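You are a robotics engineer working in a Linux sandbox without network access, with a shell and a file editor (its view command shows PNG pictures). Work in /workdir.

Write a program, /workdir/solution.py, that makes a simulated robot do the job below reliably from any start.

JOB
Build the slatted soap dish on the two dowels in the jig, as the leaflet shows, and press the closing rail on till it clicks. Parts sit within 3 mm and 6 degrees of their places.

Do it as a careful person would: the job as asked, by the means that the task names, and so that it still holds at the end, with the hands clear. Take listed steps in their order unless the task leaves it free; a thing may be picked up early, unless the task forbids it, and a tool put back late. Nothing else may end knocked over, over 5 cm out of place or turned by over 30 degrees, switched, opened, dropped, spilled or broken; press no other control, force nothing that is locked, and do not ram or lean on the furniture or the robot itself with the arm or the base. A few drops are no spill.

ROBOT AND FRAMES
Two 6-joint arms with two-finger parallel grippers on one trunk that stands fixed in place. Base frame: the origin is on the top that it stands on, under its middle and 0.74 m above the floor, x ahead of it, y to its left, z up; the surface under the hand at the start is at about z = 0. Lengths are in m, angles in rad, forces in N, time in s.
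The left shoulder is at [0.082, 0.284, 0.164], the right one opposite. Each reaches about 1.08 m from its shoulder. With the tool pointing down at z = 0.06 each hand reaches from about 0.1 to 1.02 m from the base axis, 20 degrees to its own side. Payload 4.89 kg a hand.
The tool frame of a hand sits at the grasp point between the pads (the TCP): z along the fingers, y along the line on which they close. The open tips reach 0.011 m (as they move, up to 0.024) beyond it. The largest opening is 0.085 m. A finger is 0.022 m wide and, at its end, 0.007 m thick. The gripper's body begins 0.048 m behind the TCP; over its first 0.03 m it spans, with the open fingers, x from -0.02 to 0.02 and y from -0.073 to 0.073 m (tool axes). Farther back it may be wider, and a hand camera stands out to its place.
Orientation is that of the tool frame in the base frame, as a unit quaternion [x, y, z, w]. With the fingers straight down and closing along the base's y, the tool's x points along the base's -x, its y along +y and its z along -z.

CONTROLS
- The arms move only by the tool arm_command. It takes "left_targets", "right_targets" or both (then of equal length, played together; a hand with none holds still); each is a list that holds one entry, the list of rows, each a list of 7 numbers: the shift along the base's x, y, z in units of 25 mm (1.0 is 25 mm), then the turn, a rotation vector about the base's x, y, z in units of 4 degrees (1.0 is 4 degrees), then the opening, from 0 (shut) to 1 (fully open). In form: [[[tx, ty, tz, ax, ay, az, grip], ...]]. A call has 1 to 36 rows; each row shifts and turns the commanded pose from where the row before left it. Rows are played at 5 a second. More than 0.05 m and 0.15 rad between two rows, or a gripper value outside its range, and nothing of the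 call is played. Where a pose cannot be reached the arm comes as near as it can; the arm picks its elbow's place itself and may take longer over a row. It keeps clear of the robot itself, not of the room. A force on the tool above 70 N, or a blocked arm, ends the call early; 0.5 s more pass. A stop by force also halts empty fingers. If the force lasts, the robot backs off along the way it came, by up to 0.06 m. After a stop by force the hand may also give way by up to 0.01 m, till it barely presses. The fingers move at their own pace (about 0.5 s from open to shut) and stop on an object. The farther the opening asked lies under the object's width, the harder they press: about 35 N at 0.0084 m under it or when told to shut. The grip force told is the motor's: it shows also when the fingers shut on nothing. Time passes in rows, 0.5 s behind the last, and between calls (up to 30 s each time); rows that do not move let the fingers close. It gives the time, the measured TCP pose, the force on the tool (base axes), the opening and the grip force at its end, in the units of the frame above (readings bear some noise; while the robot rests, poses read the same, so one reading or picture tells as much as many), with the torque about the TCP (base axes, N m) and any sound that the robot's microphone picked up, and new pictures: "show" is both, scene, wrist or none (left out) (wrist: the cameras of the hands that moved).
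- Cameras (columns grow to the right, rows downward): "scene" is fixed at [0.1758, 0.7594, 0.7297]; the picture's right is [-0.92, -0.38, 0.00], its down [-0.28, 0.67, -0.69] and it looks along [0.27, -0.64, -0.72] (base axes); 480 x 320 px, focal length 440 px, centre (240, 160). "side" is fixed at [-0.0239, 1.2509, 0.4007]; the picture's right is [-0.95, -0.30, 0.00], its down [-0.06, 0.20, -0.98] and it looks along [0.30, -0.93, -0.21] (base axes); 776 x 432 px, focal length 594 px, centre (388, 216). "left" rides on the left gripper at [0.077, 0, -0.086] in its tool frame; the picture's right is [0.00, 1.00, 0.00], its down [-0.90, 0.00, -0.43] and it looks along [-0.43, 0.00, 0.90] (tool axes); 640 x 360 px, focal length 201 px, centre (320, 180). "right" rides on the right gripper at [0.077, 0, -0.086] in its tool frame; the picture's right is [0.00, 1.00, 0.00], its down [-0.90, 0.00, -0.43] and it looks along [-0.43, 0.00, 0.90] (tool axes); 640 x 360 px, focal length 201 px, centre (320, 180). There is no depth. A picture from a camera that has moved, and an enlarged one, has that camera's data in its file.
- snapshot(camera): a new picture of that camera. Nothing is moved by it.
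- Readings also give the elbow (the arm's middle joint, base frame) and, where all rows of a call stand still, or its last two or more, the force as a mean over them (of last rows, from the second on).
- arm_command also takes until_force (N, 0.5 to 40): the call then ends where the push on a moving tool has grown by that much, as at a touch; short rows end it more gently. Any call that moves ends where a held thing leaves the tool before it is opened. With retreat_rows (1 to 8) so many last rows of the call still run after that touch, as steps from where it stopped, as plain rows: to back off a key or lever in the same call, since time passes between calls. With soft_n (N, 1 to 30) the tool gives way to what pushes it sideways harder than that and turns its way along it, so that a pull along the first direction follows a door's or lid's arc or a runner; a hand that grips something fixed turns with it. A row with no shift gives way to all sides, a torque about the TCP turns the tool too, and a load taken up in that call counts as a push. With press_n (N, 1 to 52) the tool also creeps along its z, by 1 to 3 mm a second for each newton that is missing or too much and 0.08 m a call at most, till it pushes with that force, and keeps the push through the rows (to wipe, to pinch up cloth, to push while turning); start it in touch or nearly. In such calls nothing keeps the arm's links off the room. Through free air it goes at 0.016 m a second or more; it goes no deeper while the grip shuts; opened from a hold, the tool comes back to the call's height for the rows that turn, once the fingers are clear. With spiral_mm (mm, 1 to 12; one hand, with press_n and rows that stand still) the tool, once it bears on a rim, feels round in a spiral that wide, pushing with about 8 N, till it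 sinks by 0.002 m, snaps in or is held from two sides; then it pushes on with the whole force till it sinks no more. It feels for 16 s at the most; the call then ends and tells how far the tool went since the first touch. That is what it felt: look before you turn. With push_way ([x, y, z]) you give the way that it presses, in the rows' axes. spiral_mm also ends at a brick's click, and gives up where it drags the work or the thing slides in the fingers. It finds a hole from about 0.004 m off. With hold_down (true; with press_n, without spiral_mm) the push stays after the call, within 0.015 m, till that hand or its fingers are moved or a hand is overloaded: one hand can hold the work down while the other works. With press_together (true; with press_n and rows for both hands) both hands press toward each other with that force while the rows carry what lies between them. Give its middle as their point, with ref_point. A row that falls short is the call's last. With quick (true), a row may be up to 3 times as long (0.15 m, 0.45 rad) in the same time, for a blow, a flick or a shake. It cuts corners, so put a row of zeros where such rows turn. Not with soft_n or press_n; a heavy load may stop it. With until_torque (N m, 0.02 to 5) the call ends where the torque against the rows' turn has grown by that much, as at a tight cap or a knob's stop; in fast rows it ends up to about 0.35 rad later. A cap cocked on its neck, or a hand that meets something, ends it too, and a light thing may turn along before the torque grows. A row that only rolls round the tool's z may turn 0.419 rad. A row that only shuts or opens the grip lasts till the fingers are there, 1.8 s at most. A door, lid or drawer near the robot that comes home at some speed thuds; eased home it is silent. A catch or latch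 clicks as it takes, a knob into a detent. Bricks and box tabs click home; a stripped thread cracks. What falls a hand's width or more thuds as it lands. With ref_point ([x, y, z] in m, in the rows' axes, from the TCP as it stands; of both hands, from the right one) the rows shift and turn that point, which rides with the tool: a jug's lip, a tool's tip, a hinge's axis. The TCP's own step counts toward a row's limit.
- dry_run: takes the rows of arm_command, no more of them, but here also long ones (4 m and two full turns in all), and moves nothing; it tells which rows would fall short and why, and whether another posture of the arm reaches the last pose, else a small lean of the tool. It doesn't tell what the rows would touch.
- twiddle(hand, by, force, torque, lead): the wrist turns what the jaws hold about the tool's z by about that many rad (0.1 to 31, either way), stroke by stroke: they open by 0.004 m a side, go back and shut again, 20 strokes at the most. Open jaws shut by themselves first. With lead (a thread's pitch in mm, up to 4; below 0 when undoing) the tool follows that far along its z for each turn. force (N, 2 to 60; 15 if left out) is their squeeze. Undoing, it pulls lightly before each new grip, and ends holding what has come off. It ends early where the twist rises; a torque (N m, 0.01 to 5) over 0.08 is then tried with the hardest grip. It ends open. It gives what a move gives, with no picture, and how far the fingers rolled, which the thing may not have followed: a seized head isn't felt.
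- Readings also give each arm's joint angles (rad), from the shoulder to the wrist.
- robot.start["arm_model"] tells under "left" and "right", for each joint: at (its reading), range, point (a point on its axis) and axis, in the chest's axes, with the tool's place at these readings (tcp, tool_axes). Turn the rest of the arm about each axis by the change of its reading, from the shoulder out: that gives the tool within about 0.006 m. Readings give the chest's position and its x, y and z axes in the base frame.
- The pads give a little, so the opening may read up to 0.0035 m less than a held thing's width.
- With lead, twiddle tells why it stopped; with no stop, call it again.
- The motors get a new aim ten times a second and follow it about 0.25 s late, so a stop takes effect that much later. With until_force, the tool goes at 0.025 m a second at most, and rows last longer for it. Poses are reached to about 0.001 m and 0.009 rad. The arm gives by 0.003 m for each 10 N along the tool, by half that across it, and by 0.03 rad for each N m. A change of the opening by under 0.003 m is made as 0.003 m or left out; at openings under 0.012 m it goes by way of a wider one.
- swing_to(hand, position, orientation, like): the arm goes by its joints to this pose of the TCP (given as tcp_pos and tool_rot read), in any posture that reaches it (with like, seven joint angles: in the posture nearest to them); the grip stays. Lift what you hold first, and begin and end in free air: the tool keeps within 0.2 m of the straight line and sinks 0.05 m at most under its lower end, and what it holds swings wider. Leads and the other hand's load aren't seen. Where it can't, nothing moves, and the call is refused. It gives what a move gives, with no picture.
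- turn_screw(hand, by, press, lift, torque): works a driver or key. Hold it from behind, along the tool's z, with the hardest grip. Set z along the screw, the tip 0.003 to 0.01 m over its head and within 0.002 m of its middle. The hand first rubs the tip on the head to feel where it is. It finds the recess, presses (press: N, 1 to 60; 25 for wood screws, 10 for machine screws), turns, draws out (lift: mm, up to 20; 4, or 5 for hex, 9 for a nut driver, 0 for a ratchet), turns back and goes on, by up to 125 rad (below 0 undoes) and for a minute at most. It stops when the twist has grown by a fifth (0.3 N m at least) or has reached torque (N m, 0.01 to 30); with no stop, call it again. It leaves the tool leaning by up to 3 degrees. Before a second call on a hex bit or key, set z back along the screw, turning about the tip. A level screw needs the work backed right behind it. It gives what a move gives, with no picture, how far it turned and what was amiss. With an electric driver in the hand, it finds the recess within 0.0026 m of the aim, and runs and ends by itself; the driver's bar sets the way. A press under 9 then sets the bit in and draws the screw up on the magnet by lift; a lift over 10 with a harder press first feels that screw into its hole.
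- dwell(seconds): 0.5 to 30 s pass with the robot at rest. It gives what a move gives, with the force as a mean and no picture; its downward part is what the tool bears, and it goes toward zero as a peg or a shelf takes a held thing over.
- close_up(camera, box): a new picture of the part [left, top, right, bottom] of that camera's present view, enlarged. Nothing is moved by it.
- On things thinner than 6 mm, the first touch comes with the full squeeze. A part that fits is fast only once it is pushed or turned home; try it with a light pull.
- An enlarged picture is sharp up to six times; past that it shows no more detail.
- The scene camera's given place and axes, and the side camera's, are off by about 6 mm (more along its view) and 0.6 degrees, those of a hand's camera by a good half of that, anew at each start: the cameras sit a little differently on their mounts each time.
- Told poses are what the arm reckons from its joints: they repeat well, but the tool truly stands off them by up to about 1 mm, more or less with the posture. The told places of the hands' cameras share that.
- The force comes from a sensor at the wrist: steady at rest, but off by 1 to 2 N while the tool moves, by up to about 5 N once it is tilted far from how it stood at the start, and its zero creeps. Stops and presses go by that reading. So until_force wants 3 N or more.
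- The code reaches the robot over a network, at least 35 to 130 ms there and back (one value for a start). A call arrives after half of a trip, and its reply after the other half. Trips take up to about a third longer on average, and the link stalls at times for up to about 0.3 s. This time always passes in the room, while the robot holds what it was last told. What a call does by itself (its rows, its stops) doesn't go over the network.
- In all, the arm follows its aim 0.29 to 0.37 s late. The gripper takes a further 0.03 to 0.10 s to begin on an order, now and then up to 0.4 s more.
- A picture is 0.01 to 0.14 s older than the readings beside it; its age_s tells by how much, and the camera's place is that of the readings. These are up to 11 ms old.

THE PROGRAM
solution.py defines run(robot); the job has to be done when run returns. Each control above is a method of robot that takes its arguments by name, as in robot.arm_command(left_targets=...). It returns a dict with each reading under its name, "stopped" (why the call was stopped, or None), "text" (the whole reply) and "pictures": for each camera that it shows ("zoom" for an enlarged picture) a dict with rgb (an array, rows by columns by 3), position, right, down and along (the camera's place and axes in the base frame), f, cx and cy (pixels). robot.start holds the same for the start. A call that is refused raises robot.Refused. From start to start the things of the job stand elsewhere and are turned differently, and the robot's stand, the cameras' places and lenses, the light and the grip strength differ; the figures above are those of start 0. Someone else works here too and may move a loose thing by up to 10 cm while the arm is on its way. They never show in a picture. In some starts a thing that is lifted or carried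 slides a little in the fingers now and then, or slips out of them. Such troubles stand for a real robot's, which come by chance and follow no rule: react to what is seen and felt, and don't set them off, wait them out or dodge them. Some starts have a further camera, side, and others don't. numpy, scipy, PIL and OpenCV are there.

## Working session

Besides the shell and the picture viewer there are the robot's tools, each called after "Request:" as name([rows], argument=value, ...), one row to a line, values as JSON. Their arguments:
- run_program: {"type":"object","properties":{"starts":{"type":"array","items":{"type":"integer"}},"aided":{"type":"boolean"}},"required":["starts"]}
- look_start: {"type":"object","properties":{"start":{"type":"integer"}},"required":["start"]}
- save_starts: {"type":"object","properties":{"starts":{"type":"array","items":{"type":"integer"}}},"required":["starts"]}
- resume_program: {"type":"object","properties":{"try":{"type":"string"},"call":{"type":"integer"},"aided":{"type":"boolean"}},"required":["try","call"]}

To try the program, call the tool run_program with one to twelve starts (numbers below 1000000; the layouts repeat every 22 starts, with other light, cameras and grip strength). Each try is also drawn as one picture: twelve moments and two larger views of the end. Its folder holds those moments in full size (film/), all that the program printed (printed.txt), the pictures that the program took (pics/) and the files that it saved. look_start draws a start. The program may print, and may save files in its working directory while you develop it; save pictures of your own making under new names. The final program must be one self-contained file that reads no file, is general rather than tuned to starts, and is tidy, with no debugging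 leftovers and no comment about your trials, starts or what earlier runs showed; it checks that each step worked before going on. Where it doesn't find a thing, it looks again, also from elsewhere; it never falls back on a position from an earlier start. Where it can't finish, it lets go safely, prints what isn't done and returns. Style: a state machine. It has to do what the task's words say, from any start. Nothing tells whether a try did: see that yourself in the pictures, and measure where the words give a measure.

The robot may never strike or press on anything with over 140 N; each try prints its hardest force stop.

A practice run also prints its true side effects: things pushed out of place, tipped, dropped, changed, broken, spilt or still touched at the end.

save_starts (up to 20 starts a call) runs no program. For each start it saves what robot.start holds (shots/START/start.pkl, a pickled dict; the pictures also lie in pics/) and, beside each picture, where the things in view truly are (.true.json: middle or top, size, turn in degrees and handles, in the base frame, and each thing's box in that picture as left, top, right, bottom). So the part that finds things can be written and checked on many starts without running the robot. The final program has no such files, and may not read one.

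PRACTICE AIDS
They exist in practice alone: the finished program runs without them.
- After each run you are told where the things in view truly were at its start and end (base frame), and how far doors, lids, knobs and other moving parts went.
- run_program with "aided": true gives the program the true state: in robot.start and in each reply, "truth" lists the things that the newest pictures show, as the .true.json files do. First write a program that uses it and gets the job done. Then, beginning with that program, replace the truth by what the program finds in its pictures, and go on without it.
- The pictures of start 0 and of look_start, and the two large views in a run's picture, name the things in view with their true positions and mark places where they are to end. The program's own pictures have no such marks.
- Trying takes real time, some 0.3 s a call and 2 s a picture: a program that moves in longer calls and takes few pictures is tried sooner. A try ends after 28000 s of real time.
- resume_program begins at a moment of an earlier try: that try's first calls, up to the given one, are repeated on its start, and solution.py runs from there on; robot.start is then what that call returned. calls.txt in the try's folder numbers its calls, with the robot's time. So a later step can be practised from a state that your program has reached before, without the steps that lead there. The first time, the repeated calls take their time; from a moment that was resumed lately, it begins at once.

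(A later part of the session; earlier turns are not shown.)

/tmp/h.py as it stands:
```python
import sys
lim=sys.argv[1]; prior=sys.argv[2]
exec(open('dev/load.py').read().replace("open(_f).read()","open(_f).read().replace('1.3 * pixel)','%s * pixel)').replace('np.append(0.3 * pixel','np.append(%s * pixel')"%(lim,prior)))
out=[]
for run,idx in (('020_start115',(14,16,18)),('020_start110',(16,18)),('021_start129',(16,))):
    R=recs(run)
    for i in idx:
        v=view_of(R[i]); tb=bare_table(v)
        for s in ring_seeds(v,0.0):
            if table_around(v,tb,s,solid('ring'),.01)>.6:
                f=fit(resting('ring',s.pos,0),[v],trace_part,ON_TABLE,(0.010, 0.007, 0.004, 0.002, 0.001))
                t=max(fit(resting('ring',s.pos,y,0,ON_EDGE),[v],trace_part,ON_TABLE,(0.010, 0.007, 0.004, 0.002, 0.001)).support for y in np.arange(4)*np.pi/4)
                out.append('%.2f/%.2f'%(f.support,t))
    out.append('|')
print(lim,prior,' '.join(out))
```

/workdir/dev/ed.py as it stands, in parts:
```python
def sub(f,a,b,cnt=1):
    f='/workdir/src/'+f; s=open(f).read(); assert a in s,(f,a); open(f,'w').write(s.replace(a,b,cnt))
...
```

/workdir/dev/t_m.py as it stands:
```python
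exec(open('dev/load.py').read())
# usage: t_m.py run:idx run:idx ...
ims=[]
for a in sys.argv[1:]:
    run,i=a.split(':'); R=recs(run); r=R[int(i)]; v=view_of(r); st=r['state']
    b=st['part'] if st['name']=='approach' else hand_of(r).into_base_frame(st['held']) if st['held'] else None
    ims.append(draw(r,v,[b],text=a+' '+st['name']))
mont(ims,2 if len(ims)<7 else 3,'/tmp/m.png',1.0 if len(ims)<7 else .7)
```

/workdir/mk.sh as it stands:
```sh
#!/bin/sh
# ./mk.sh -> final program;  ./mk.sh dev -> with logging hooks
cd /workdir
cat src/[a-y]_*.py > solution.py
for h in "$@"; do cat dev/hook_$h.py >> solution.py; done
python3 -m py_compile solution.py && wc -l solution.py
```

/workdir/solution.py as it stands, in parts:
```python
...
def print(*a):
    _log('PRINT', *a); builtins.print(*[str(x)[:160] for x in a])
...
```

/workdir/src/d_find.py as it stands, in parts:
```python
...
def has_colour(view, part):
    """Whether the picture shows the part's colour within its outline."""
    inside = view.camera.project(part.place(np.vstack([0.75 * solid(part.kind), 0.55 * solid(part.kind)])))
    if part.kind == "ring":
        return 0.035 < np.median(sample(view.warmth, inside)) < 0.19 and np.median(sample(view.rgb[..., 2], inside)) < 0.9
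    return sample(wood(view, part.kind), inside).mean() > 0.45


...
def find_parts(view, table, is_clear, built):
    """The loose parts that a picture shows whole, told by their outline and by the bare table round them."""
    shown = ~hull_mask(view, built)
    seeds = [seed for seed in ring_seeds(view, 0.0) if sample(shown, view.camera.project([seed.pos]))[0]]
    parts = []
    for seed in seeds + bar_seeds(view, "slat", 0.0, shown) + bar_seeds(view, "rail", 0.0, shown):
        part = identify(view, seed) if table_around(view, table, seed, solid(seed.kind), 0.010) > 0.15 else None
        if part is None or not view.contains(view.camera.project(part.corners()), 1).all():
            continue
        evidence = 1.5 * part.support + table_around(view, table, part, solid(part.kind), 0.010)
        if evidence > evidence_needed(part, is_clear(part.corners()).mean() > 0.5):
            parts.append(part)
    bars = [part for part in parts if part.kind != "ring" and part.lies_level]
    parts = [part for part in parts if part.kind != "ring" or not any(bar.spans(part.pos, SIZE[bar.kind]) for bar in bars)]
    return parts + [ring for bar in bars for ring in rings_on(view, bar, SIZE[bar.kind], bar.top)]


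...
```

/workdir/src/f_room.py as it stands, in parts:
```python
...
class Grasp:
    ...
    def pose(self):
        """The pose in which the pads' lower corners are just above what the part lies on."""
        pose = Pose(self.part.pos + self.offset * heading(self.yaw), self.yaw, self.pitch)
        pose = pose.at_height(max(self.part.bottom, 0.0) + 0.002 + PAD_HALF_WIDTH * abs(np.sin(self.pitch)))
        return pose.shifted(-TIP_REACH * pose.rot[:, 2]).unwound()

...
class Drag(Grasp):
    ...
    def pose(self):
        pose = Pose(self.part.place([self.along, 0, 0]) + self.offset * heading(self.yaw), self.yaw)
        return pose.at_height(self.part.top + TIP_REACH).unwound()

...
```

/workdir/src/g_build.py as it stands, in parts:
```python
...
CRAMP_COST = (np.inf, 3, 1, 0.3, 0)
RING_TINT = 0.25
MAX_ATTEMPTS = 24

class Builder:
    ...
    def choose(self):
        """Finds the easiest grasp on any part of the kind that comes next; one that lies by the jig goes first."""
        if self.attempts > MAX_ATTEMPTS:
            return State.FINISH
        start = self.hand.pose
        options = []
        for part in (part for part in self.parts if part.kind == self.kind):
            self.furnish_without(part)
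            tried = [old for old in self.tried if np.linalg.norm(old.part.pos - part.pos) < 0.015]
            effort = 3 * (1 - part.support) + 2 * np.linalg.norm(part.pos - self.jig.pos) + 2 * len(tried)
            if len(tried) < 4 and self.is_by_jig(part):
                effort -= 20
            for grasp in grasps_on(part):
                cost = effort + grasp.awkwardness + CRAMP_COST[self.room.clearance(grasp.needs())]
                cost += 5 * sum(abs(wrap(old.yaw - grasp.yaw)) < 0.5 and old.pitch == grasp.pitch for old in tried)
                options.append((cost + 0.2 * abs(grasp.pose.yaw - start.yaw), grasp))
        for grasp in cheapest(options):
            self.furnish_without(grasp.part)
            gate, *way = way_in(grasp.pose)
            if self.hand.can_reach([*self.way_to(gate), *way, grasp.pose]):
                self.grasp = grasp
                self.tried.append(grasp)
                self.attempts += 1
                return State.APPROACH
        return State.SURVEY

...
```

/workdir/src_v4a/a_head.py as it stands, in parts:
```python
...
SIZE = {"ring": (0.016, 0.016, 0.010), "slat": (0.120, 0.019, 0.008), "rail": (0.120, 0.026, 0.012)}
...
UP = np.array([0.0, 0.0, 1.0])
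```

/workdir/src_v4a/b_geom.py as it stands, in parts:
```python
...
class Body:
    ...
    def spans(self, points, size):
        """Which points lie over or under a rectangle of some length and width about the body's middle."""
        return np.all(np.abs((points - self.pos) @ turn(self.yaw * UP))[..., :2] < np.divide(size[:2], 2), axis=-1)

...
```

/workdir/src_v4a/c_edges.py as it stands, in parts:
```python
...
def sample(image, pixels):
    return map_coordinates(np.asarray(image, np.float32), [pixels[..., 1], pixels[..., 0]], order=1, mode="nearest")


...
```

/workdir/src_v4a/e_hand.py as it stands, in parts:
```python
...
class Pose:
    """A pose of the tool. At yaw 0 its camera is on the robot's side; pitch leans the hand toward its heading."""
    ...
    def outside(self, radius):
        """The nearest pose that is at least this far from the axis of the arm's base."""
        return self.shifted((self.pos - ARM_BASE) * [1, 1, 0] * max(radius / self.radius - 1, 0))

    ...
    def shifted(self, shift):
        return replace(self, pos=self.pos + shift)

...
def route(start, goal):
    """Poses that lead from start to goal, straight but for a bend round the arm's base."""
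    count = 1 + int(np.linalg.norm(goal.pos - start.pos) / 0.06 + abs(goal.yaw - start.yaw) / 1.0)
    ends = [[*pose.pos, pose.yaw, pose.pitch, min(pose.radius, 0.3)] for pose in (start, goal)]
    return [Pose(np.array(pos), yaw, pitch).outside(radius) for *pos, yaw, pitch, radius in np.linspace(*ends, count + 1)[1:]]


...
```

Request:
resume_program(try="025_start5", call=479)

```text
start 5: the program ran to its end; ended at 768 s after 169 calls; force stops 0; side effects: none; picture: runs/027_start5/film.png
truly, at the start (base frame, m): spacer ring middle [0.311, -0.118, 0.005], turned -57.0 degrees; spacer ring middle [0.442, -0.178, 0.005], turned 53.0 degrees; dish slat middle [0.167, 0.271, 0.004], turned 124.0 degrees; spacer ring middle [0.298, 0.186, 0.005], turned -136.0 degrees; spacer ring middle [0.144, -0.081, 0.005], turned 86.0 degrees; dish slat middle [0.002, 0.169, 0.004], turned -64.0 degrees; spacer ring middle [0.102, 0.058, 0.005], turned -33.0 degrees; spacer ring middle [0.177, -0.163, 0.005], turned -53.0 degrees; dish slat middle [0.253, 0.297, 0.004], turned 83.0 degrees; spacer ring middle [0.363, 0.25, 0.005], turned -148.0 degrees; spacer ring middle [0.274, -0.106, 0.005], turned -108.0 degrees; dish slat middle [0.351, 0.386, 0.004], turned -1.0 degrees; spacer ring middle [0.389, -0.103, 0.005], turned 131.0 degrees; spacer ring middle [0.051, -0.135, 0.005], turned -134.0 degrees; closing rail middle [0.325, -0.013, 0.006], turned -80.0 degrees; leaflet middle [0.521, 0.063, 0.133], turned -88.0 degrees
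truly, at the end (base frame, m): spacer ring middle [0.228, 0.11, 0.096], turned -10.0 degrees; dish slat middle [0.228, 0.07, 0.087], turned 90.0 degrees; dish slat middle [0.228, 0.07, 0.034], turned -90.0 degrees; spacer ring middle [0.0, 0.057, 0.005], turned 59.0 degrees; spacer ring middle [0.228, 0.03, 0.078], turned 50.0 degrees; dish slat middle [0.229, 0.07, 0.069], turned 90.0 degrees; dish slat middle [0.229, 0.07, 0.052], turned -90.0 degrees; closing rail middle [0.325, -0.013, 0.006], turned -80.0 degrees; leaflet middle [0.521, 0.063, 0.133], turned -88.0 degrees; dowelled rail middle [0.228, 0.07, 0.059], turned -90.0 degrees; leaflet middle [0.522, -0.55, 0.133], turned -90.0 degrees; letter holder middle [0.238, -0.755, 0.008], turned -90.0 degrees; stamp cover middle [0.313, -0.55, 0.015], turned -87.0 degrees; letter a block middle [0.266, -0.276, 0.02], turned -90.0 degrees; stamp body middle [0.188, -0.55, 0.028], turned -90.0 degrees; letter l block middle [0.21, -0.276, 0.02], turned -90.0 degrees
not done: ring, rail not fixed on the dowels
```

```bash
cd /workdir; grep dry runs/027_start5/log.txt | sed -E 's/#[0-9]+//; s/[0-9.]+/N/g' | sort | uniq -c | sort -rn | head -5; grep -m2 dry runs/027_start5/log.txt
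```

```text
     39    dry left hand would fall short: row N, N, N (row N: the arm would meet the robot's body; short by N m and N
     27    dry left hand would fall short: row N, N, N (row N: the arm would meet the robot's body; short by N m and 
     26    dry left hand would fall short: row N (row N: the arm would meet the robot's body; short by N m and N rad;
     19    dry left hand would fall short: row N, N (row N: the arm would meet the robot's body; short by N m and N
      8    dry left hand would fall short: row N, N (row N: the arm would meet the robot's body; short by N m and N 
  #10 dry left hand would fall short: row 8, 9 (row 8: the arm would meet the robot's body; short by 0.01 m and 0.0 rad;
  #11 dry left hand would fall short: row 9, 10 (row 9: the arm would meet the robot's body; short by 0.021 m and 0.017 
```

```bash
cd /workdir; ./mk.sh; python3 -m pyflakes solution.py 2>&1 | head; awk 'length>120{print FILENAME":"FNR": "length}' src/*.py; python3 - <<'EOF'
import ast,re
s=open('/workdir/solution.py').read(); t=ast.parse(s)
names=set()
for n in ast.walk(t):
    if isinstance(n,(ast.FunctionDef,ast.ClassDef)): names.add(n.name)
    if isinstance(n,ast.Name) and isinstance(n.ctx,ast.Store): names.add(n.id)
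    if isinstance(n,ast.Attribute) and isinstance(n.ctx,ast.Store): names.add(n.attr)
    if isinstance(n,ast.alias): names.add(n.name)
print([n for n in names if len(re.findall(r'\b'+n+r'\b',s))<2])
EOF
```

```text
1466 solution.py
python3.13: No module named pyflakes
src/d_find.py:112: 122
src/d_find.py:169: 123
src/e_hand.py:52: 126
['recover', 'approach', 'survey', 'search_jig', 'tip_over', 'numpy', 'tamp', 'set_down', 'inspect', 'pick_up', 'thread', 'choose', 'make_room', 'measure_jig', 'finish', 'press']
```

```bash
cd /workdir; cat > /tmp/e.py <<'EOF'
exec(open('/workdir/dev/ed.py').read())
sub('d_find.py','''        return 0.035 < np.median(sample(view.warmth, inside)) < 0.19 and np.median(sample(view.rgb[..., 2], inside)) < 0.9
''','''        warmth, blue = (np.median(sample(image, inside)) for image in (view.warmth, view.rgb[..., 2]))
        return 0.035 < warmth < 0.19 and blue < 0.9
''')
sub('d_find.py','''    parts = [part for part in parts if part.kind != "ring" or not any(bar.spans(part.pos, SIZE[bar.kind]) for bar in bars)]
''','''    parts = [part for part in parts
             if part.kind != "ring" or not any(bar.spans(part.pos, SIZE[bar.kind]) for bar in bars)]
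''')
sub('e_hand.py','''    return [Pose(np.array(pos), yaw, pitch).outside(radius) for *pos, yaw, pitch, radius in np.linspace(*ends, count + 1)[1:]]
''','''    stops = np.linspace(*ends, count + 1)[1:]
    return [Pose(np.array(pos), yaw, pitch).outside(radius) for *pos, yaw, pitch, radius in stops]
''')
EOF
python3 /tmp/e.py; rm -rf src_v4b; cp -r src src_v4b; ./mk.sh dev
```

```text
1540 solution.py
```

Request:
run_program(starts=[132,133,134,135,137,138,139,140])

```text
start 132: the program ran to its end; ended at 566 s after 359 calls; force stops 0; side effects: none; picture: runs/028_start132/film.png
truly, at the start (base frame, m): spacer ring middle [0.26, 0.006, 0.005], turned -118.0 degrees; spacer ring middle [0.345, -0.055, 0.005], turned 82.0 degrees; dish slat middle [0.204, 0.193, 0.004], turned -124.0 degrees; spacer ring middle [0.449, 0.156, 0.005], turned 40.0 degrees; spacer ring middle [0.394, 0.112, 0.005], turned -3.0 degrees; dish slat middle [0.07, 0.215, 0.004], turned -85.0 degrees; spacer ring middle [0.408, 0.193, 0.005], turned 75.0 degrees; spacer ring middle [0.218, 0.057, 0.005], turned 61.0 degrees; dish slat middle [0.302, 0.321, 0.004], turned -80.0 degrees; spacer ring middle [0.288, -0.058, 0.005], turned -123.0 degrees; spacer ring middle [0.155, 0.043, 0.005], turned 119.0 degrees; dish slat middle [0.435, 0.295, 0.004], turned 121.0 degrees; spacer ring middle [0.183, -0.127, 0.005], turned -33.0 degrees; spacer ring middle [0.389, -0.172, 0.005], turned -5.0 degrees; closing rail middle [0.457, 0.005, 0.006], turned -63.0 degrees; leaflet middle [0.614, 0.141, 0.133], turned -89.0 degrees
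truly, at the end (base frame, m): spacer ring middle [0.329, 0.159, 0.043], turned -12.0 degrees; spacer ring middle [0.328, 0.159, 0.061], turned 172.0 degrees; dish slat middle [0.329, 0.119, 0.034], turned 90.0 degrees; spacer ring middle [0.328, 0.079, 0.061], turned 11.0 degrees; spacer ring middle [0.328, 0.159, 0.025], turned 174.0 degrees; dish slat middle [0.329, 0.12, 0.087], turned -90.0 degrees; spacer ring middle [0.329, 0.08, 0.043], turned 90.0 degrees; spacer ring middle [0.329, 0.08, 0.025], turned 70.0 degrees; dish slat middle [0.329, 0.119, 0.052], turned -90.0 degrees; spacer ring middle [0.329, 0.159, 0.078], turned -32.0 degrees; spacer ring middle [0.329, 0.079, 0.078], turned 113.0 degrees; dish slat middle [0.329, 0.119, 0.069], turned 90.0 degrees; spacer ring middle [0.328, 0.16, 0.096], turned 53.0 degrees; spacer ring middle [0.328, 0.08, 0.096], turned 84.0 degrees; closing rail middle [0.328, 0.12, 0.109], turned -90.0 degrees; dowelled rail middle [0.328, 0.12, 0.059], turned -90.0 degrees
pick_up, part 6: the slat does not sit squarely in the fingers
the soap dish is built

start 133: the program ran to its end; ended at 578 s after 362 calls; force stops 0; side effects: none; picture: runs/028_start133/film.png
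truly, at the start (base frame, m): spacer ring middle [0.317, -0.065, 0.005], turned -164.0 degrees; spacer ring middle [0.208, 0.019, 0.005], turned -50.0 degrees; dish slat middle [0.429, 0.427, 0.004], turned 90.0 degrees; spacer ring middle [0.396, -0.061, 0.005], turned 67.0 degrees; spacer ring middle [0.31, -0.147, 0.005], turned -23.0 degrees; dish slat middle [0.458, 0.147, 0.004], turned -99.0 degrees; spacer ring middle [0.161, 0.06, 0.005], turned 127.0 degrees; spacer ring middle [0.183, 0.159, 0.005], turned 119.0 degrees; dish slat middle [0.261, 0.111, 0.004], turned -114.0 degrees; spacer ring middle [0.424, 0.06, 0.005], turned -86.0 degrees; spacer ring middle [0.257, -0.036, 0.005], turned 1.0 degrees; dish slat middle [0.433, 0.265, 0.004], turned 147.0 degrees; spacer ring middle [0.457, -0.085, 0.005], turned -74.0 degrees; spacer ring middle [0.445, 0.022, 0.005], turned 31.0 degrees; closing rail middle [0.251, 0.323, 0.006], turned -3.0 degrees; leaflet middle [0.618, 0.148, 0.133], turned -91.0 degrees
truly, at the end (base frame, m): spacer ring middle [0.329, 0.16, 0.061], turned -55.0 degrees; spacer ring middle [0.328, 0.08, 0.025], turned -51.0 degrees; dish slat middle [0.329, 0.12, 0.087], turned 90.0 degrees; spacer ring middle [0.329, 0.079, 0.061], turned 68.0 degrees; spacer ring middle [0.328, 0.079, 0.096], turned 36.0 degrees; dish slat middle [0.329, 0.12, 0.069], turned 90.0 degrees; spacer ring middle [0.329, 0.08, 0.043], turned 125.0 degrees; spacer ring middle [0.328, 0.159, 0.025], turned 113.0 degrees; dish slat middle [0.329, 0.12, 0.034], turned 90.0 degrees; spacer ring middle [0.329, 0.159, 0.078], turned -24.0 degrees; spacer ring middle [0.329, 0.16, 0.043], turned 91.0 degrees; dish slat middle [0.329, 0.119, 0.052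], turned 90.0 degrees; spacer ring middle [0.328, 0.159, 0.096], turned 8.0 degrees; spacer ring middle [0.328, 0.079, 0.078], turned 8.0 degrees; closing rail middle [0.328, 0.12, 0.109], turned -90.0 degrees; dowelled rail middle [0.328, 0.12, 0.059], turned -90.0 degrees
pick_up, part 6: the fingers did not close on the slat
the soap dish is built

start 134: the program ran to its end; ended at 574 s after 376 calls; force stops 0; side effects: none; picture: runs/028_start134/film.png
truly, at the start (base frame, m): spacer ring middle [0.282, -0.082, 0.005], turned 91.0 degrees; spacer ring middle [0.339, -0.158, 0.005], turned -179.0 degrees; dish slat middle [0.076, 0.229, 0.004], turned 118.0 degrees; spacer ring middle [0.445, -0.145, 0.005], turned 9.0 degrees; spacer ring middle [0.25, -0.027, 0.005], turned -162.0 degrees; dish slat middle [0.256, 0.293, 0.004], turned 172.0 degrees; spacer ring middle [0.429, 0.148, 0.005], turned -150.0 degrees; spacer ring middle [0.464, 0.096, 0.005], turned -106.0 degrees; dish slat middle [0.229, 0.112, 0.004], turned -141.0 degrees; spacer ring middle [0.123, 0.02, 0.005], turned 81.0 degrees; spacer ring middle [0.137, -0.025, 0.005], turned 52.0 degrees; dish slat middle [0.375, 0.404, 0.004], turned -36.0 degrees; spacer ring middle [0.495, -0.125, 0.005], turned -62.0 degrees; spacer ring middle [0.325, -0.036, 0.005], turned 59.0 degrees; closing rail middle [0.373, 0.263, 0.006], turned -80.0 degrees; leaflet middle [0.627, 0.076, 0.133], turned -91.0 degrees
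truly, at the end (base frame, m): spacer ring middle [0.329, 0.16, 0.061], turned -179.0 degrees; spacer ring middle [0.328, 0.16, 0.096], turned -89.0 degrees; dish slat middle [0.328, 0.119, 0.087], turned 90.0 degrees; spacer ring middle [0.329, 0.08, 0.061], turned 21.0 degrees; spacer ring middle [0.329, 0.08, 0.043], turned -129.0 degrees; dish slat middle [0.329, 0.12, 0.069], turned 90.0 degrees; spacer ring middle [0.329, 0.159, 0.043], turned -62.0 degrees; spacer ring middle [0.329, 0.159, 0.025], turned -114.0 degrees; dish slat middle [0.329, 0.119, 0.034], turned 90.0 degrees; spacer ring middle [0.328, 0.159, 0.078], turned 169.0 degrees; dish slat middle [0.329, 0.12, 0.052], turned -90.0 degrees; spacer ring middle [0.328, 0.08, 0.096], turned -68.0 degrees; spacer ring middle [0.329, 0.079, 0.025], turned 71.0 degrees; closing rail middle [0.328, 0.12, 0.109], turned -90.0 degrees; dowelled rail middle [0.328, 0.12, 0.059], turned -90.0 degrees; leaflet middle [0.627, 0.076, 0.133], turned -91.0 degrees
pick_up, part 3: the fingers did not close on the slat
the soap dish is built

start 135: the program ran to its end; ended at 576 s after 377 calls; force stops 0; side effects: none; picture: runs/028_start135/film.png
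truly, at the start (base frame, m): spacer ring middle [0.361, 0.205, 0.005], turned -22.0 degrees; spacer ring middle [0.236, -0.038, 0.005], turned 154.0 degrees; dish slat middle [0.21, 0.445, 0.004], turned -154.0 degrees; spacer ring middle [0.357, 0.353, 0.005], turned 84.0 degrees; spacer ring middle [0.194, 0.03, 0.005], turned -175.0 degrees; dish slat middle [0.081, 0.26, 0.004], turned -29.0 degrees; spacer ring middle [0.39, 0.279, 0.005], turned -39.0 degrees; spacer ring middle [0.362, 0.073, 0.005], turned -97.0 degrees; dish slat middle [0.308, 0.391, 0.004], turned -103.0 degrees; spacer ring middle [0.37, 0.125, 0.005], turned -162.0 degrees; spacer ring middle [0.404, 0.193, 0.005], turned 12.0 degrees; dish slat middle [0.472, 0.452, 0.004], turned -81.0 degrees; spacer ring middle [0.319, 0.008, 0.005], turned -177.0 degrees; spacer ring middle [0.009, 0.093, 0.005], turned -136.0 degrees; closing rail middle [0.177, 0.124, 0.006], turned 84.0 degrees; leaflet middle [0.583, 0.161, 0.133], turned -89.0 degrees
truly, at the end (base frame, m): spacer ring middle [0.278, 0.21, 0.096], turned 127.0 degrees; spacer ring middle [0.278, 0.21, 0.078], turned -114.0 degrees; dish slat middle [0.278, 0.17, 0.069], turned 90.0 degrees; spacer ring middle [0.279, 0.13, 0.061], turned 84.0 degrees; spacer ring middle [0.279, 0.21, 0.043], turned -83.0 degrees; dish slat middle [0.279, 0.17, 0.087], turned -90.0 degrees; spacer ring middle [0.278, 0.13, 0.025], turned -38.0 degrees; spacer ring middle [0.278, 0.209, 0.025], turned -98.0 degrees; dish slat middle [0.279, 0.169, 0.034], turned 90.0 degrees; spacer ring middle [0.279, 0.13, 0.043], turned 157.0 degrees; spacer ring middle [0.278, 0.13, 0.078], turned 14.0 degrees; dish slat middle [0.278, 0.17, 0.052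], turned -90.0 degrees; spacer ring middle [0.278, 0.209, 0.061], turned -127.0 degrees; spacer ring middle [0.279, 0.13, 0.096], turned -155.0 degrees; closing rail middle [0.278, 0.17, 0.109], turned -90.0 degrees; dowelled rail middle [0.278, 0.17, 0.059], turned -90.0 degrees
pick_up, part 5: the fingers did not close on the ring
the soap dish is built

start 137: the program ran to its end; ended at 644 s after 419 calls; force stops 0; side effects: none; picture: runs/028_start137/film.png
truly, at the start (base frame, m): spacer ring middle [0.311, -0.118, 0.005], turned -57.0 degrees; spacer ring middle [0.442, -0.178, 0.005], turned 53.0 degrees; dish slat middle [0.167, 0.271, 0.004], turned 124.0 degrees; spacer ring middle [0.298, 0.186, 0.005], turned -136.0 degrees; spacer ring middle [0.144, -0.081, 0.005], turned 86.0 degrees; dish slat middle [0.002, 0.169, 0.004], turned -64.0 degrees; spacer ring middle [0.102, 0.058, 0.005], turned -33.0 degrees; spacer ring middle [0.177, -0.163, 0.005], turned -53.0 degrees; dish slat middle [0.253, 0.297, 0.004], turned 83.0 degrees; spacer ring middle [0.363, 0.25, 0.005], turned -148.0 degrees; spacer ring middle [0.274, -0.106, 0.005], turned -108.0 degrees; dish slat middle [0.351, 0.386, 0.004], turned -1.0 degrees; spacer ring middle [0.389, -0.103, 0.005], turned 131.0 degrees; spacer ring middle [0.051, -0.135, 0.005], turned -134.0 degrees; closing rail middle [0.325, -0.013, 0.006], turned -80.0 degrees; display soap middle [0.538, 0.395, 0.037], turned -81.0 degrees
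truly, at the end (base frame, m): spacer ring middle [0.229, 0.109, 0.061], turned 28.0 degrees; spacer ring middle [0.228, 0.03, 0.096], turned 9.0 degrees; dish slat middle [0.228, 0.069, 0.069], turned 90.0 degrees; spacer ring middle [0.228, 0.03, 0.025], turned -136.0 degrees; spacer ring middle [0.228, 0.11, 0.043], turned 176.0 degrees; dish slat middle [0.229, 0.07, 0.052], turned -90.0 degrees; spacer ring middle [0.229, 0.109, 0.025], turned -28.0 degrees; spacer ring middle [0.229, 0.11, 0.078], turned 36.0 degrees; dish slat middle [0.228, 0.069, 0.087], turned 90.0 degrees; spacer ring middle [0.229, 0.029, 0.061], turned -149.0 degrees; spacer ring middle [0.228, 0.03, 0.043], turned -93.0 degrees; dish slat middle [0.228, 0.07, 0.034], turned -90.0 degrees; spacer ring middle [0.229, 0.03, 0.078], turned 131.0 degrees; spacer ring middle [0.228, 0.11, 0.096], turned -44.0 degrees; closing rail middle [0.228, 0.07, 0.109], turned -90.0 degrees; dowelled rail middle [0.228, 0.07, 0.059], turned -90.0 degrees
pick_up, part 3: the fingers did not close on the slat
pick_up, part 6: the fingers did not close on the slat
the soap dish is built

start 138: the program ran to its end; ended at 548 s after 353 calls; force stops 0; side effects: none; picture: runs/028_start138/film.png
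truly, at the start (base frame, m): spacer ring middle [0.28, -0.099, 0.005], turned 143.0 degrees; spacer ring middle [0.298, 0.074, 0.005], turned 115.0 degrees; dish slat middle [0.091, 0.287, 0.004], turned -62.0 degrees; spacer ring middle [0.343, 0.053, 0.005], turned -103.0 degrees; spacer ring middle [0.37, -0.019, 0.005], turned -39.0 degrees; dish slat middle [0.392, 0.349, 0.004], turned 100.0 degrees; spacer ring middle [0.26, -0.152, 0.005], turned 126.0 degrees; spacer ring middle [0.209, 0.204, 0.005], turned 59.0 degrees; dish slat middle [0.242, 0.311, 0.004], turned -87.0 degrees; spacer ring middle [0.309, -0.154, 0.005], turned 25.0 degrees; spacer ring middle [0.379, 0.056, 0.005], turned 79.0 degrees; dish slat middle [0.326, 0.241, 0.004], turned -100.0 degrees; spacer ring middle [0.17, -0.059, 0.005], turned -135.0 degrees; spacer ring middle [0.211, -0.103, 0.005], turned -96.0 degrees; closing rail middle [0.009, 0.156, 0.006], turned -155.0 degrees; leaflet middle [0.528, 0.069, 0.133], turned -91.0 degrees
truly, at the end (base frame, m): spacer ring middle [0.228, 0.109, 0.061], turned -126.0 degrees; spacer ring middle [0.228, 0.109, 0.078], turned -79.0 degrees; dish slat middle [0.228, 0.069, 0.087], turned -90.0 degrees; spacer ring middle [0.228, 0.11, 0.096], turned 47.0 degrees; spacer ring middle [0.229, 0.029, 0.025], turned -39.0 degrees; dish slat middle [0.228, 0.07, 0.052], turned 90.0 degrees; spacer ring middle [0.229, 0.029, 0.061], turned 126.0 degrees; spacer ring middle [0.228, 0.109, 0.043], turned 164.0 degrees; dish slat middle [0.228, 0.069, 0.069], turned -90.0 degrees; spacer ring middle [0.228, 0.029, 0.078], turned 23.0 degrees; spacer ring middle [0.229, 0.03, 0.096], turned 76.0 degrees; dish slat middle [0.228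, 0.069, 0.034], turned 90.0 degrees; spacer ring middle [0.228, 0.11, 0.025], turned -135.0 degrees; spacer ring middle [0.228, 0.03, 0.043], turned -98.0 degrees; closing rail middle [0.228, 0.07, 0.109], turned 90.0 degrees; dowelled rail middle [0.228, 0.07, 0.059], turned -90.0 degrees
the soap dish is built

start 139: the program ran to its end; ended at 604 s after 396 calls; force stops 0; side effects: none; picture: runs/028_start139/film.png
truly, at the start (base frame, m): spacer ring middle [0.35, -0.065, 0.005], turned 98.0 degrees; spacer ring middle [0.217, 0.162, 0.005], turned -127.0 degrees; dish slat middle [0.223, 0.249, 0.004], turned 40.0 degrees; spacer ring middle [0.41, 0.166, 0.005], turned 58.0 degrees; spacer ring middle [0.387, -0.068, 0.005], turned -79.0 degrees; dish slat middle [0.449, 0.399, 0.004], turned 175.0 degrees; spacer ring middle [0.317, -0.028, 0.005], turned -127.0 degrees; spacer ring middle [0.435, 0.1, 0.005], turned -110.0 degrees; dish slat middle [0.34, 0.353, 0.004], turned -97.0 degrees; spacer ring middle [0.391, 0.081, 0.005], turned -137.0 degrees; spacer ring middle [0.29, 0.011, 0.005], turned -161.0 degrees; dish slat middle [0.087, 0.271, 0.004], turned 169.0 degrees; spacer ring middle [0.369, -0.137, 0.005], turned -34.0 degrees; spacer ring middle [0.444, 0.011, 0.005], turned 76.0 degrees; closing rail middle [0.254, -0.107, 0.006], turned -76.0 degrees; leaflet middle [0.6, 0.144, 0.133], turned -93.0 degrees
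truly, at the end (base frame, m): spacer ring middle [0.328, 0.16, 0.096], turned 128.0 degrees; spacer ring middle [0.329, 0.079, 0.025], turned -124.0 degrees; dish slat middle [0.328, 0.119, 0.069], turned -90.0 degrees; spacer ring middle [0.328, 0.16, 0.043], turned -165.0 degrees; spacer ring middle [0.328, 0.08, 0.096], turned -78.0 degrees; dish slat middle [0.329, 0.119, 0.034], turned 90.0 degrees; spacer ring middle [0.329, 0.08, 0.078], turned -82.0 degrees; spacer ring middle [0.328, 0.16, 0.061], turned -21.0 degrees; dish slat middle [0.328, 0.12, 0.052], turned 90.0 degrees; spacer ring middle [0.328, 0.159, 0.025], turned 20.0 degrees; spacer ring middle [0.328, 0.16, 0.078], turned -88.0 degrees; dish slat middle [0.328, 0.119, 0.087], turned 90.0 degrees; spacer ring middle [0.328, 0.08, 0.061], turned -65.0 degrees; spacer ring middle [0.328, 0.079, 0.043], turned 72.0 degrees; closing rail middle [0.328, 0.12, 0.109], turned -90.0 degrees; dowelled rail middle [0.328, 0.12, 0.059], turned -90.0 degrees
pick_up, part 2: the fingers did not close on the ring
the soap dish is built

start 140: the program ran to its end; ended at 580 s after 402 calls; force stops 0; side effects: none; picture: runs/028_start140/film.png
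truly, at the start (base frame, m): spacer ring middle [0.367, -0.049, 0.005], turned 164.0 degrees; spacer ring middle [0.531, -0.084, 0.005], turned 160.0 degrees; dish slat middle [0.459, 0.272, 0.004], turned 63.0 degrees; spacer ring middle [0.075, 0.097, 0.005], turned 84.0 degrees; spacer ring middle [0.237, 0.156, 0.005], turned -6.0 degrees; dish slat middle [0.17, 0.428, 0.004], turned -67.0 degrees; spacer ring middle [0.268, 0.099, 0.005], turned -81.0 degrees; spacer ring middle [0.222, 0.229, 0.005], turned 157.0 degrees; dish slat middle [0.299, 0.39, 0.004], turned -77.0 degrees; spacer ring middle [0.378, 0.405, 0.005], turned 97.0 degrees; spacer ring middle [0.139, 0.186, 0.005], turned 155.0 degrees; dish slat middle [0.449, 0.504, 0.004], turned -54.0 degrees; spacer ring middle [0.395, 0.163, 0.005], turned -120.0 degrees; spacer ring middle [0.457, -0.034, 0.005], turned 179.0 degrees; closing rail middle [0.39, 0.052, 0.006], turned -147.0 degrees; leaflet middle [0.628, 0.247, 0.133], turned -92.0 degrees
truly, at the end (base frame, m): spacer ring middle [0.328, 0.259, 0.061], turned -114.0 degrees; spacer ring middle [0.328, 0.179, 0.078], turned 159.0 degrees; dish slat middle [0.328, 0.219, 0.052], turned -90.0 degrees; spacer ring middle [0.328, 0.18, 0.025], turned -4.0 degrees; dish slat middle [0.328, 0.22, 0.087], turned -90.0 degrees; spacer ring middle [0.329, 0.259, 0.043], turned 11.0 degrees; spacer ring middle [0.328, 0.26, 0.096], turned -170.0 degrees; dish slat middle [0.328, 0.22, 0.069], turned -90.0 degrees; spacer ring middle [0.328, 0.18, 0.043], turned 98.0 degrees; spacer ring middle [0.328, 0.18, 0.096], turned 157.0 degrees; dish slat middle [0.328, 0.22, 0.034], turned -90.0 degrees; spacer ring middle [0.328, 0.259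, 0.025], turned 46.0 degrees; spacer ring middle [0.328, 0.259, 0.078], turned -91.0 degrees; closing rail middle [0.328, 0.22, 0.109], turned 90.0 degrees; dowelled rail middle [0.328, 0.22, 0.059], turned -90.0 degrees; leaflet middle [0.628, 0.247, 0.133], turned -92.0 degrees
pick_up, part 2: the fingers did not close on the ring
the soap dish is built
```

```bash
cd /workdir; for s in 132 133 134 135 137 139 140; do echo "--- $s"; python3 - $s <<'EOF'
import sys,re
L=open(f'/workdir/runs/028_start{sys.argv[1]}/log.txt').read().split('\n')
for i,l in enumerate(L):
    if l.startswith('PRINT pick_up'):
        j=max(k for k in range(i) if L[k].startswith('== pick_up'))
        print(re.sub(' +',' ',L[j-1])[:100])
        for x in L[j+2:i][:3]: print(re.sub(' +',' ',re.sub(r"\{.*\}",'',x))[:135])
        m=re.search(r'(ring|slat|rail) \[\s*([-\d.]+)\s+([-\d.]+)',L[j-1]); kind,x,y=m[1],float(m[2]),float(m[3])
        k=next(k for k in range(i,len(L)) if L[k].startswith('   jig'))
        b=max(k for k in range(j) if L[k].startswith('   jig'))
        def parts(k):
            o=[]
            for z in L[k+1:]:
                m=re.match(r'\s+(ring|slat|rail) \[\s*([-\d.]+)\s+([-\d.]+).*yaw ([-\d.]+)',z)
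                if not m: break
                o.append((m[1],round(float(m[2])),round(float(m[3]))))
            return o
        old=parts(b); new=parts(k)
        print('   still there:',[p for p in new if p[0]==kind and abs(p[1]-x)+abs(p[2]-y)<12],'newly seen:',[p for p in new if not any(q[0]==p[0] and abs(q[1]-p[1])+abs(q[2]-p[2])<12 for q in old)])
EOF
done
```

```text
--- 132
 Grasp slat [436.11 294.18 4. ] yaw 120.4 tilt 0.0 sup 0.99 yaw -60 pitch 0.00 off 0.000
 #136 t236.3 l n=4 [436.5 294.5 25.6] F [0.1, 0.9, 0.3] w 0.0319 
 #137 t237.6 l n=2 [436.4 294.5 25.6] F [-0.3, 1.0, 0.4] w 0.0193 
 #138 pic 43
   still there: [] newly seen: [('slat', 467, 247)]
--- 133
 Grasp slat [432.24 265.97 4. ] yaw 146.9 tilt 0.0 sup 0.93 yaw -33 pitch 0.00 off 0.000
 #145 t244.3 l n=4 [432.7 264.9 25.6] F [-0.2, -0.1, 0.0] w 0.0316 
 #146 t245.7 l n=2 [432.7 264.9 25.5] F [-0.3, -0.1, 0.0] w 0.0 
 #147 t247.0 l n=2 [432.7 264.9 25.5] F [-0.3, -0.2, 0.1] w 0.032 
   still there: [] newly seen: [('slat', 419, 326)]
--- 134
 Grasp slat [230.37 112.67 4. ] yaw 39.2 tilt 0.0 sup 0.92 yaw 39 pitch 0.00 off 0.000
 #75 t121.9 l n=4 [230.2 112.8 25.7] F [-0.4, -0.4, -0.6] w 0.0323 
 #76 t123.2 l n=2 [230.2 112.7 25.5] F [-0.3, -0.4, -0.4] w 0.0 
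 #77 t124.8 l n=2 [230.1 112.7 25.5] F [-0.4, -0.3, -0.4] w 0.032 
   still there: [] newly seen: [('slat', 240, 176)]
--- 135
 Grasp ring [320.04 8.89 5. ] yaw -0.5 tilt 0.0 sup 1.00 yaw 0 pitch 0.00 off 0.000
 #117 t202.3 l n=5 [320.3 8.6 26. ] F [0.1, -0.1, 0.4] w 0.0288 
 #118 t203.8 l n=2 [320.2 8.6 25.9] F [-0.3, 0.1, 0.3] w 0.0 
 #119 t205.1 l n=2 [320.2 8.5 25.9] F [-0.1, 0.5, 0.0] w 0.0288 
   still there: [] newly seen: [('ring', 251, 12)]
--- 137
 Grasp slat [ 0.72 168.85 4. ] yaw 115.7 tilt 0.0 sup 0.92 yaw -64 pitch 0.00 off 0.000
 #75 t127.4 l n=4 [ 1.8 168.7 26.6] F [-1.2, 0.2, 0.2] w 0.0318 
 #76 t128.8 l n=2 [ 1.8 168.7 26.5] F [-1.1, 0.1, 0.0] w 0.0 
 #77 t130.1 l n=2 [ 1.8 168.7 26.5] F [-1.1, -0.2, -0.1] w 0.0318 
   still there: [] newly seen: [('slat', 51, 253)]
 Grasp slat [252.44 298.29 4. ] yaw 82.9 tilt 0.0 sup 0.92 yaw 83 pitch 0.00 off -0.040
 #155 t258.2 l n=4 [248.7 259.1 29.7] F [-0.8, -0.2, 0.2] w 0.0314 
 #156 t260.2 l n=2 [249.4 259. 31.7] F [-0.9, -0.3, 5.9] w 0.0 
 #157 t261.9 l n=2 [249.4 259. 31.6] F [-0.2, 0.2, -0.2] w 0.0318 
   still there: [('slat', 247, 298)] newly seen: []
--- 139
 Grasp ring [289.76 11.54 5. ] yaw -1.1 tilt 0.0 sup 1.00 yaw 30 pitch 0.00 off 0.000
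 #62 t112.4 l n=5 [290.1 10.8 26. ] F [-0.1, -0.2, 0.0] w 0.0292 
 #63 t113.7 l n=2 [290.1 10.8 26. ] F [-0.1, -0.2, -0.2] w 0.0 
 #64 t115.0 l n=2 [290.1 10.8 25.9] F [0.0, -0.4, -0.1] w 0.0288 
   still there: [] newly seen: [('ring', 297, -60)]
--- 140
 Grasp ring [223.85 228.88 5. ] yaw 1.7 tilt 0.0 sup 1.00 yaw 0 pitch 0.00 off 0.000
 #65 t116.4 l n=4 [223.2 228.5 26.6] F [-0.2, -0.1, 0.6] w 0.0287 
 #66 t117.7 l n=2 [223.2 228.4 26.7] F [0.1, -0.2, 0.7] w 0.0 
 #67 t118.9 l n=2 [223.2 228.4 26.6] F [-0.1, 0.0, 0.6] w 0.0287 
   still there: [] newly seen: [('ring', 166, 172)]
```

```bash
cd /workdir; grep -B9 -A3 "#155 " runs/028_start137/log.txt | sed -E 's/  +/ /g' | cut -c1-200; grep -A12 "== choose step 5 att" runs/028_start137/log.txt | grep Grasp | cut -c1-120; p=$(grep -B9 "#155 " runs/028_start137/log.txt | grep pic | awk '{print $3}'); python3 dev/t_m.py 028_start137:$p
```

```text
 #149 dry left hand would fall short: row 7 (row 7: the arm would meet the robot's body; short by 0.019 m and 0.0 rad; n
 #150 dry left hand would fall short: row 8 (row 8: the arm would meet the robot's body; short by 0.019 m and 0.0 rad; n
 Grasp slat [252.49 297.16 4. ] yaw 83.1 tilt 0.0 sup 1.00 yaw 83 pitch 0.00 off -0.040
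== approach step 5 att 1
 #152 t255.2 l n=12 [249.1 256.7 150.2] F [-0.6, -0.1, 0.1] w 0.0318 
 #153 pic 47
 Grasp slat [252.44 298.29 4. ] yaw 82.9 tilt 0.0 sup 0.92 yaw 83 pitch 0.00 off -0.040
== pick_up step 5 att 1
 #154 t256.7 l n=3 [248. 258.1 44.5] F [-0.1, -0.1, 0.0] w 0.0314 
 #155 t258.2 l n=4 {'until_force': 6} [248.7 259.1 29.7] F [-0.8, -0.2, 0.2] w 0.0314 
 #156 t260.2 l n=2 [249.4 259. 31.7] F [-0.9, -0.3, 5.9] w 0.0 
 #157 t261.9 l n=2 [249.4 259. 31.6] F [-0.2, 0.2, -0.2] w 0.0318 
PRINT pick_up, part 6: the fingers did not close on the slat
    Grasp slat [252.49 297.16   4.  ] yaw 83.1 tilt 0.0 sup 1.00 yaw 83 pitch 0.00 off -0.040
    Grasp slat [252.44 298.29   4.  ] yaw 82.9 tilt 0.0 sup 0.92 yaw 83 pitch 0.00 off -0.040
    Grasp slat [ 51.59 253.47   4.  ] yaw 114.6 tilt 0.0 sup 1.00 yaw -65 pitch 0.30 off 0.040
    Grasp slat [ 51.32 253.2    4.  ] yaw 114.5 tilt 0.0 sup 0.92 yaw -65 pitch 0.30 off 0.040
    Grasp slat [310.18 169.98   4.  ] yaw 113.9 tilt 0.0 sup 1.00 yaw -66 pitch 0.00 off 0.000
    Grasp slat [310.11 169.47   4.  ] yaw 113.9 tilt 0.0 sup 0.92 yaw -66 pitch 0.00 off 0.000Traceback (most recent call last):
  File "/workdir/dev/t_m.py", line 5, in <module>
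    run,i=a.split(':'); R=recs(run); r=R[int(i)]; v=view_of(r); st=r['state']
    ^^^^^
ValueError: not enough values to unpack (expected 2, got 1)
```

View /tmp/m.png

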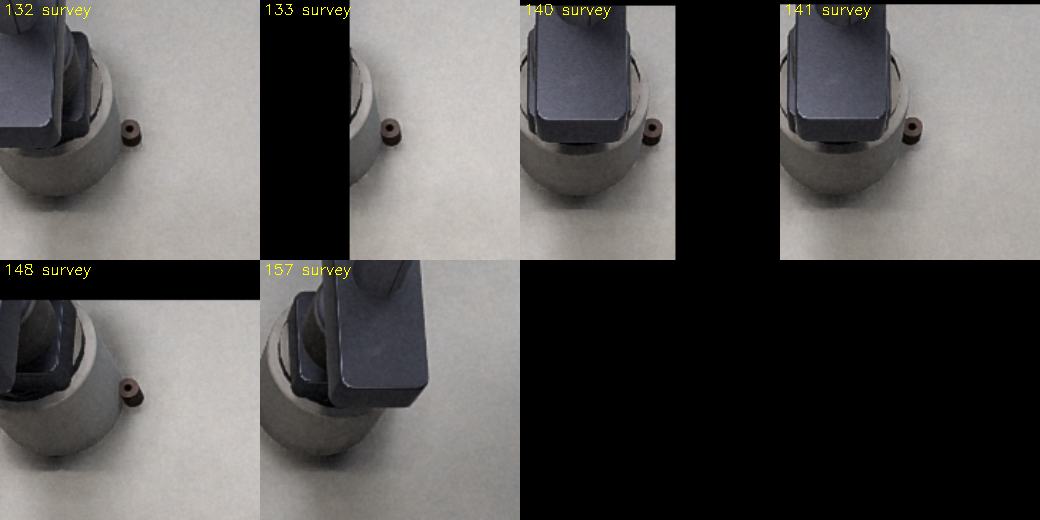

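```bash
cd /workdir; cat > /tmp/e.py <<'EOF'
exec(open('/workdir/dev/ed.py').read())
sub('g_build.py','''*way, grasp.pose]):''','''*way, grasp.pose.shifted(-REACH_RESERVE * UP)]):''')
sub('g_build.py','''RING_TINT = 0.25
''','''REACH_RESERVE = 0.006
RING_TINT = 0.25
''')
EOF
python3 /tmp/e.py; ./mk.sh dev
```

```text
1541 solution.py
```

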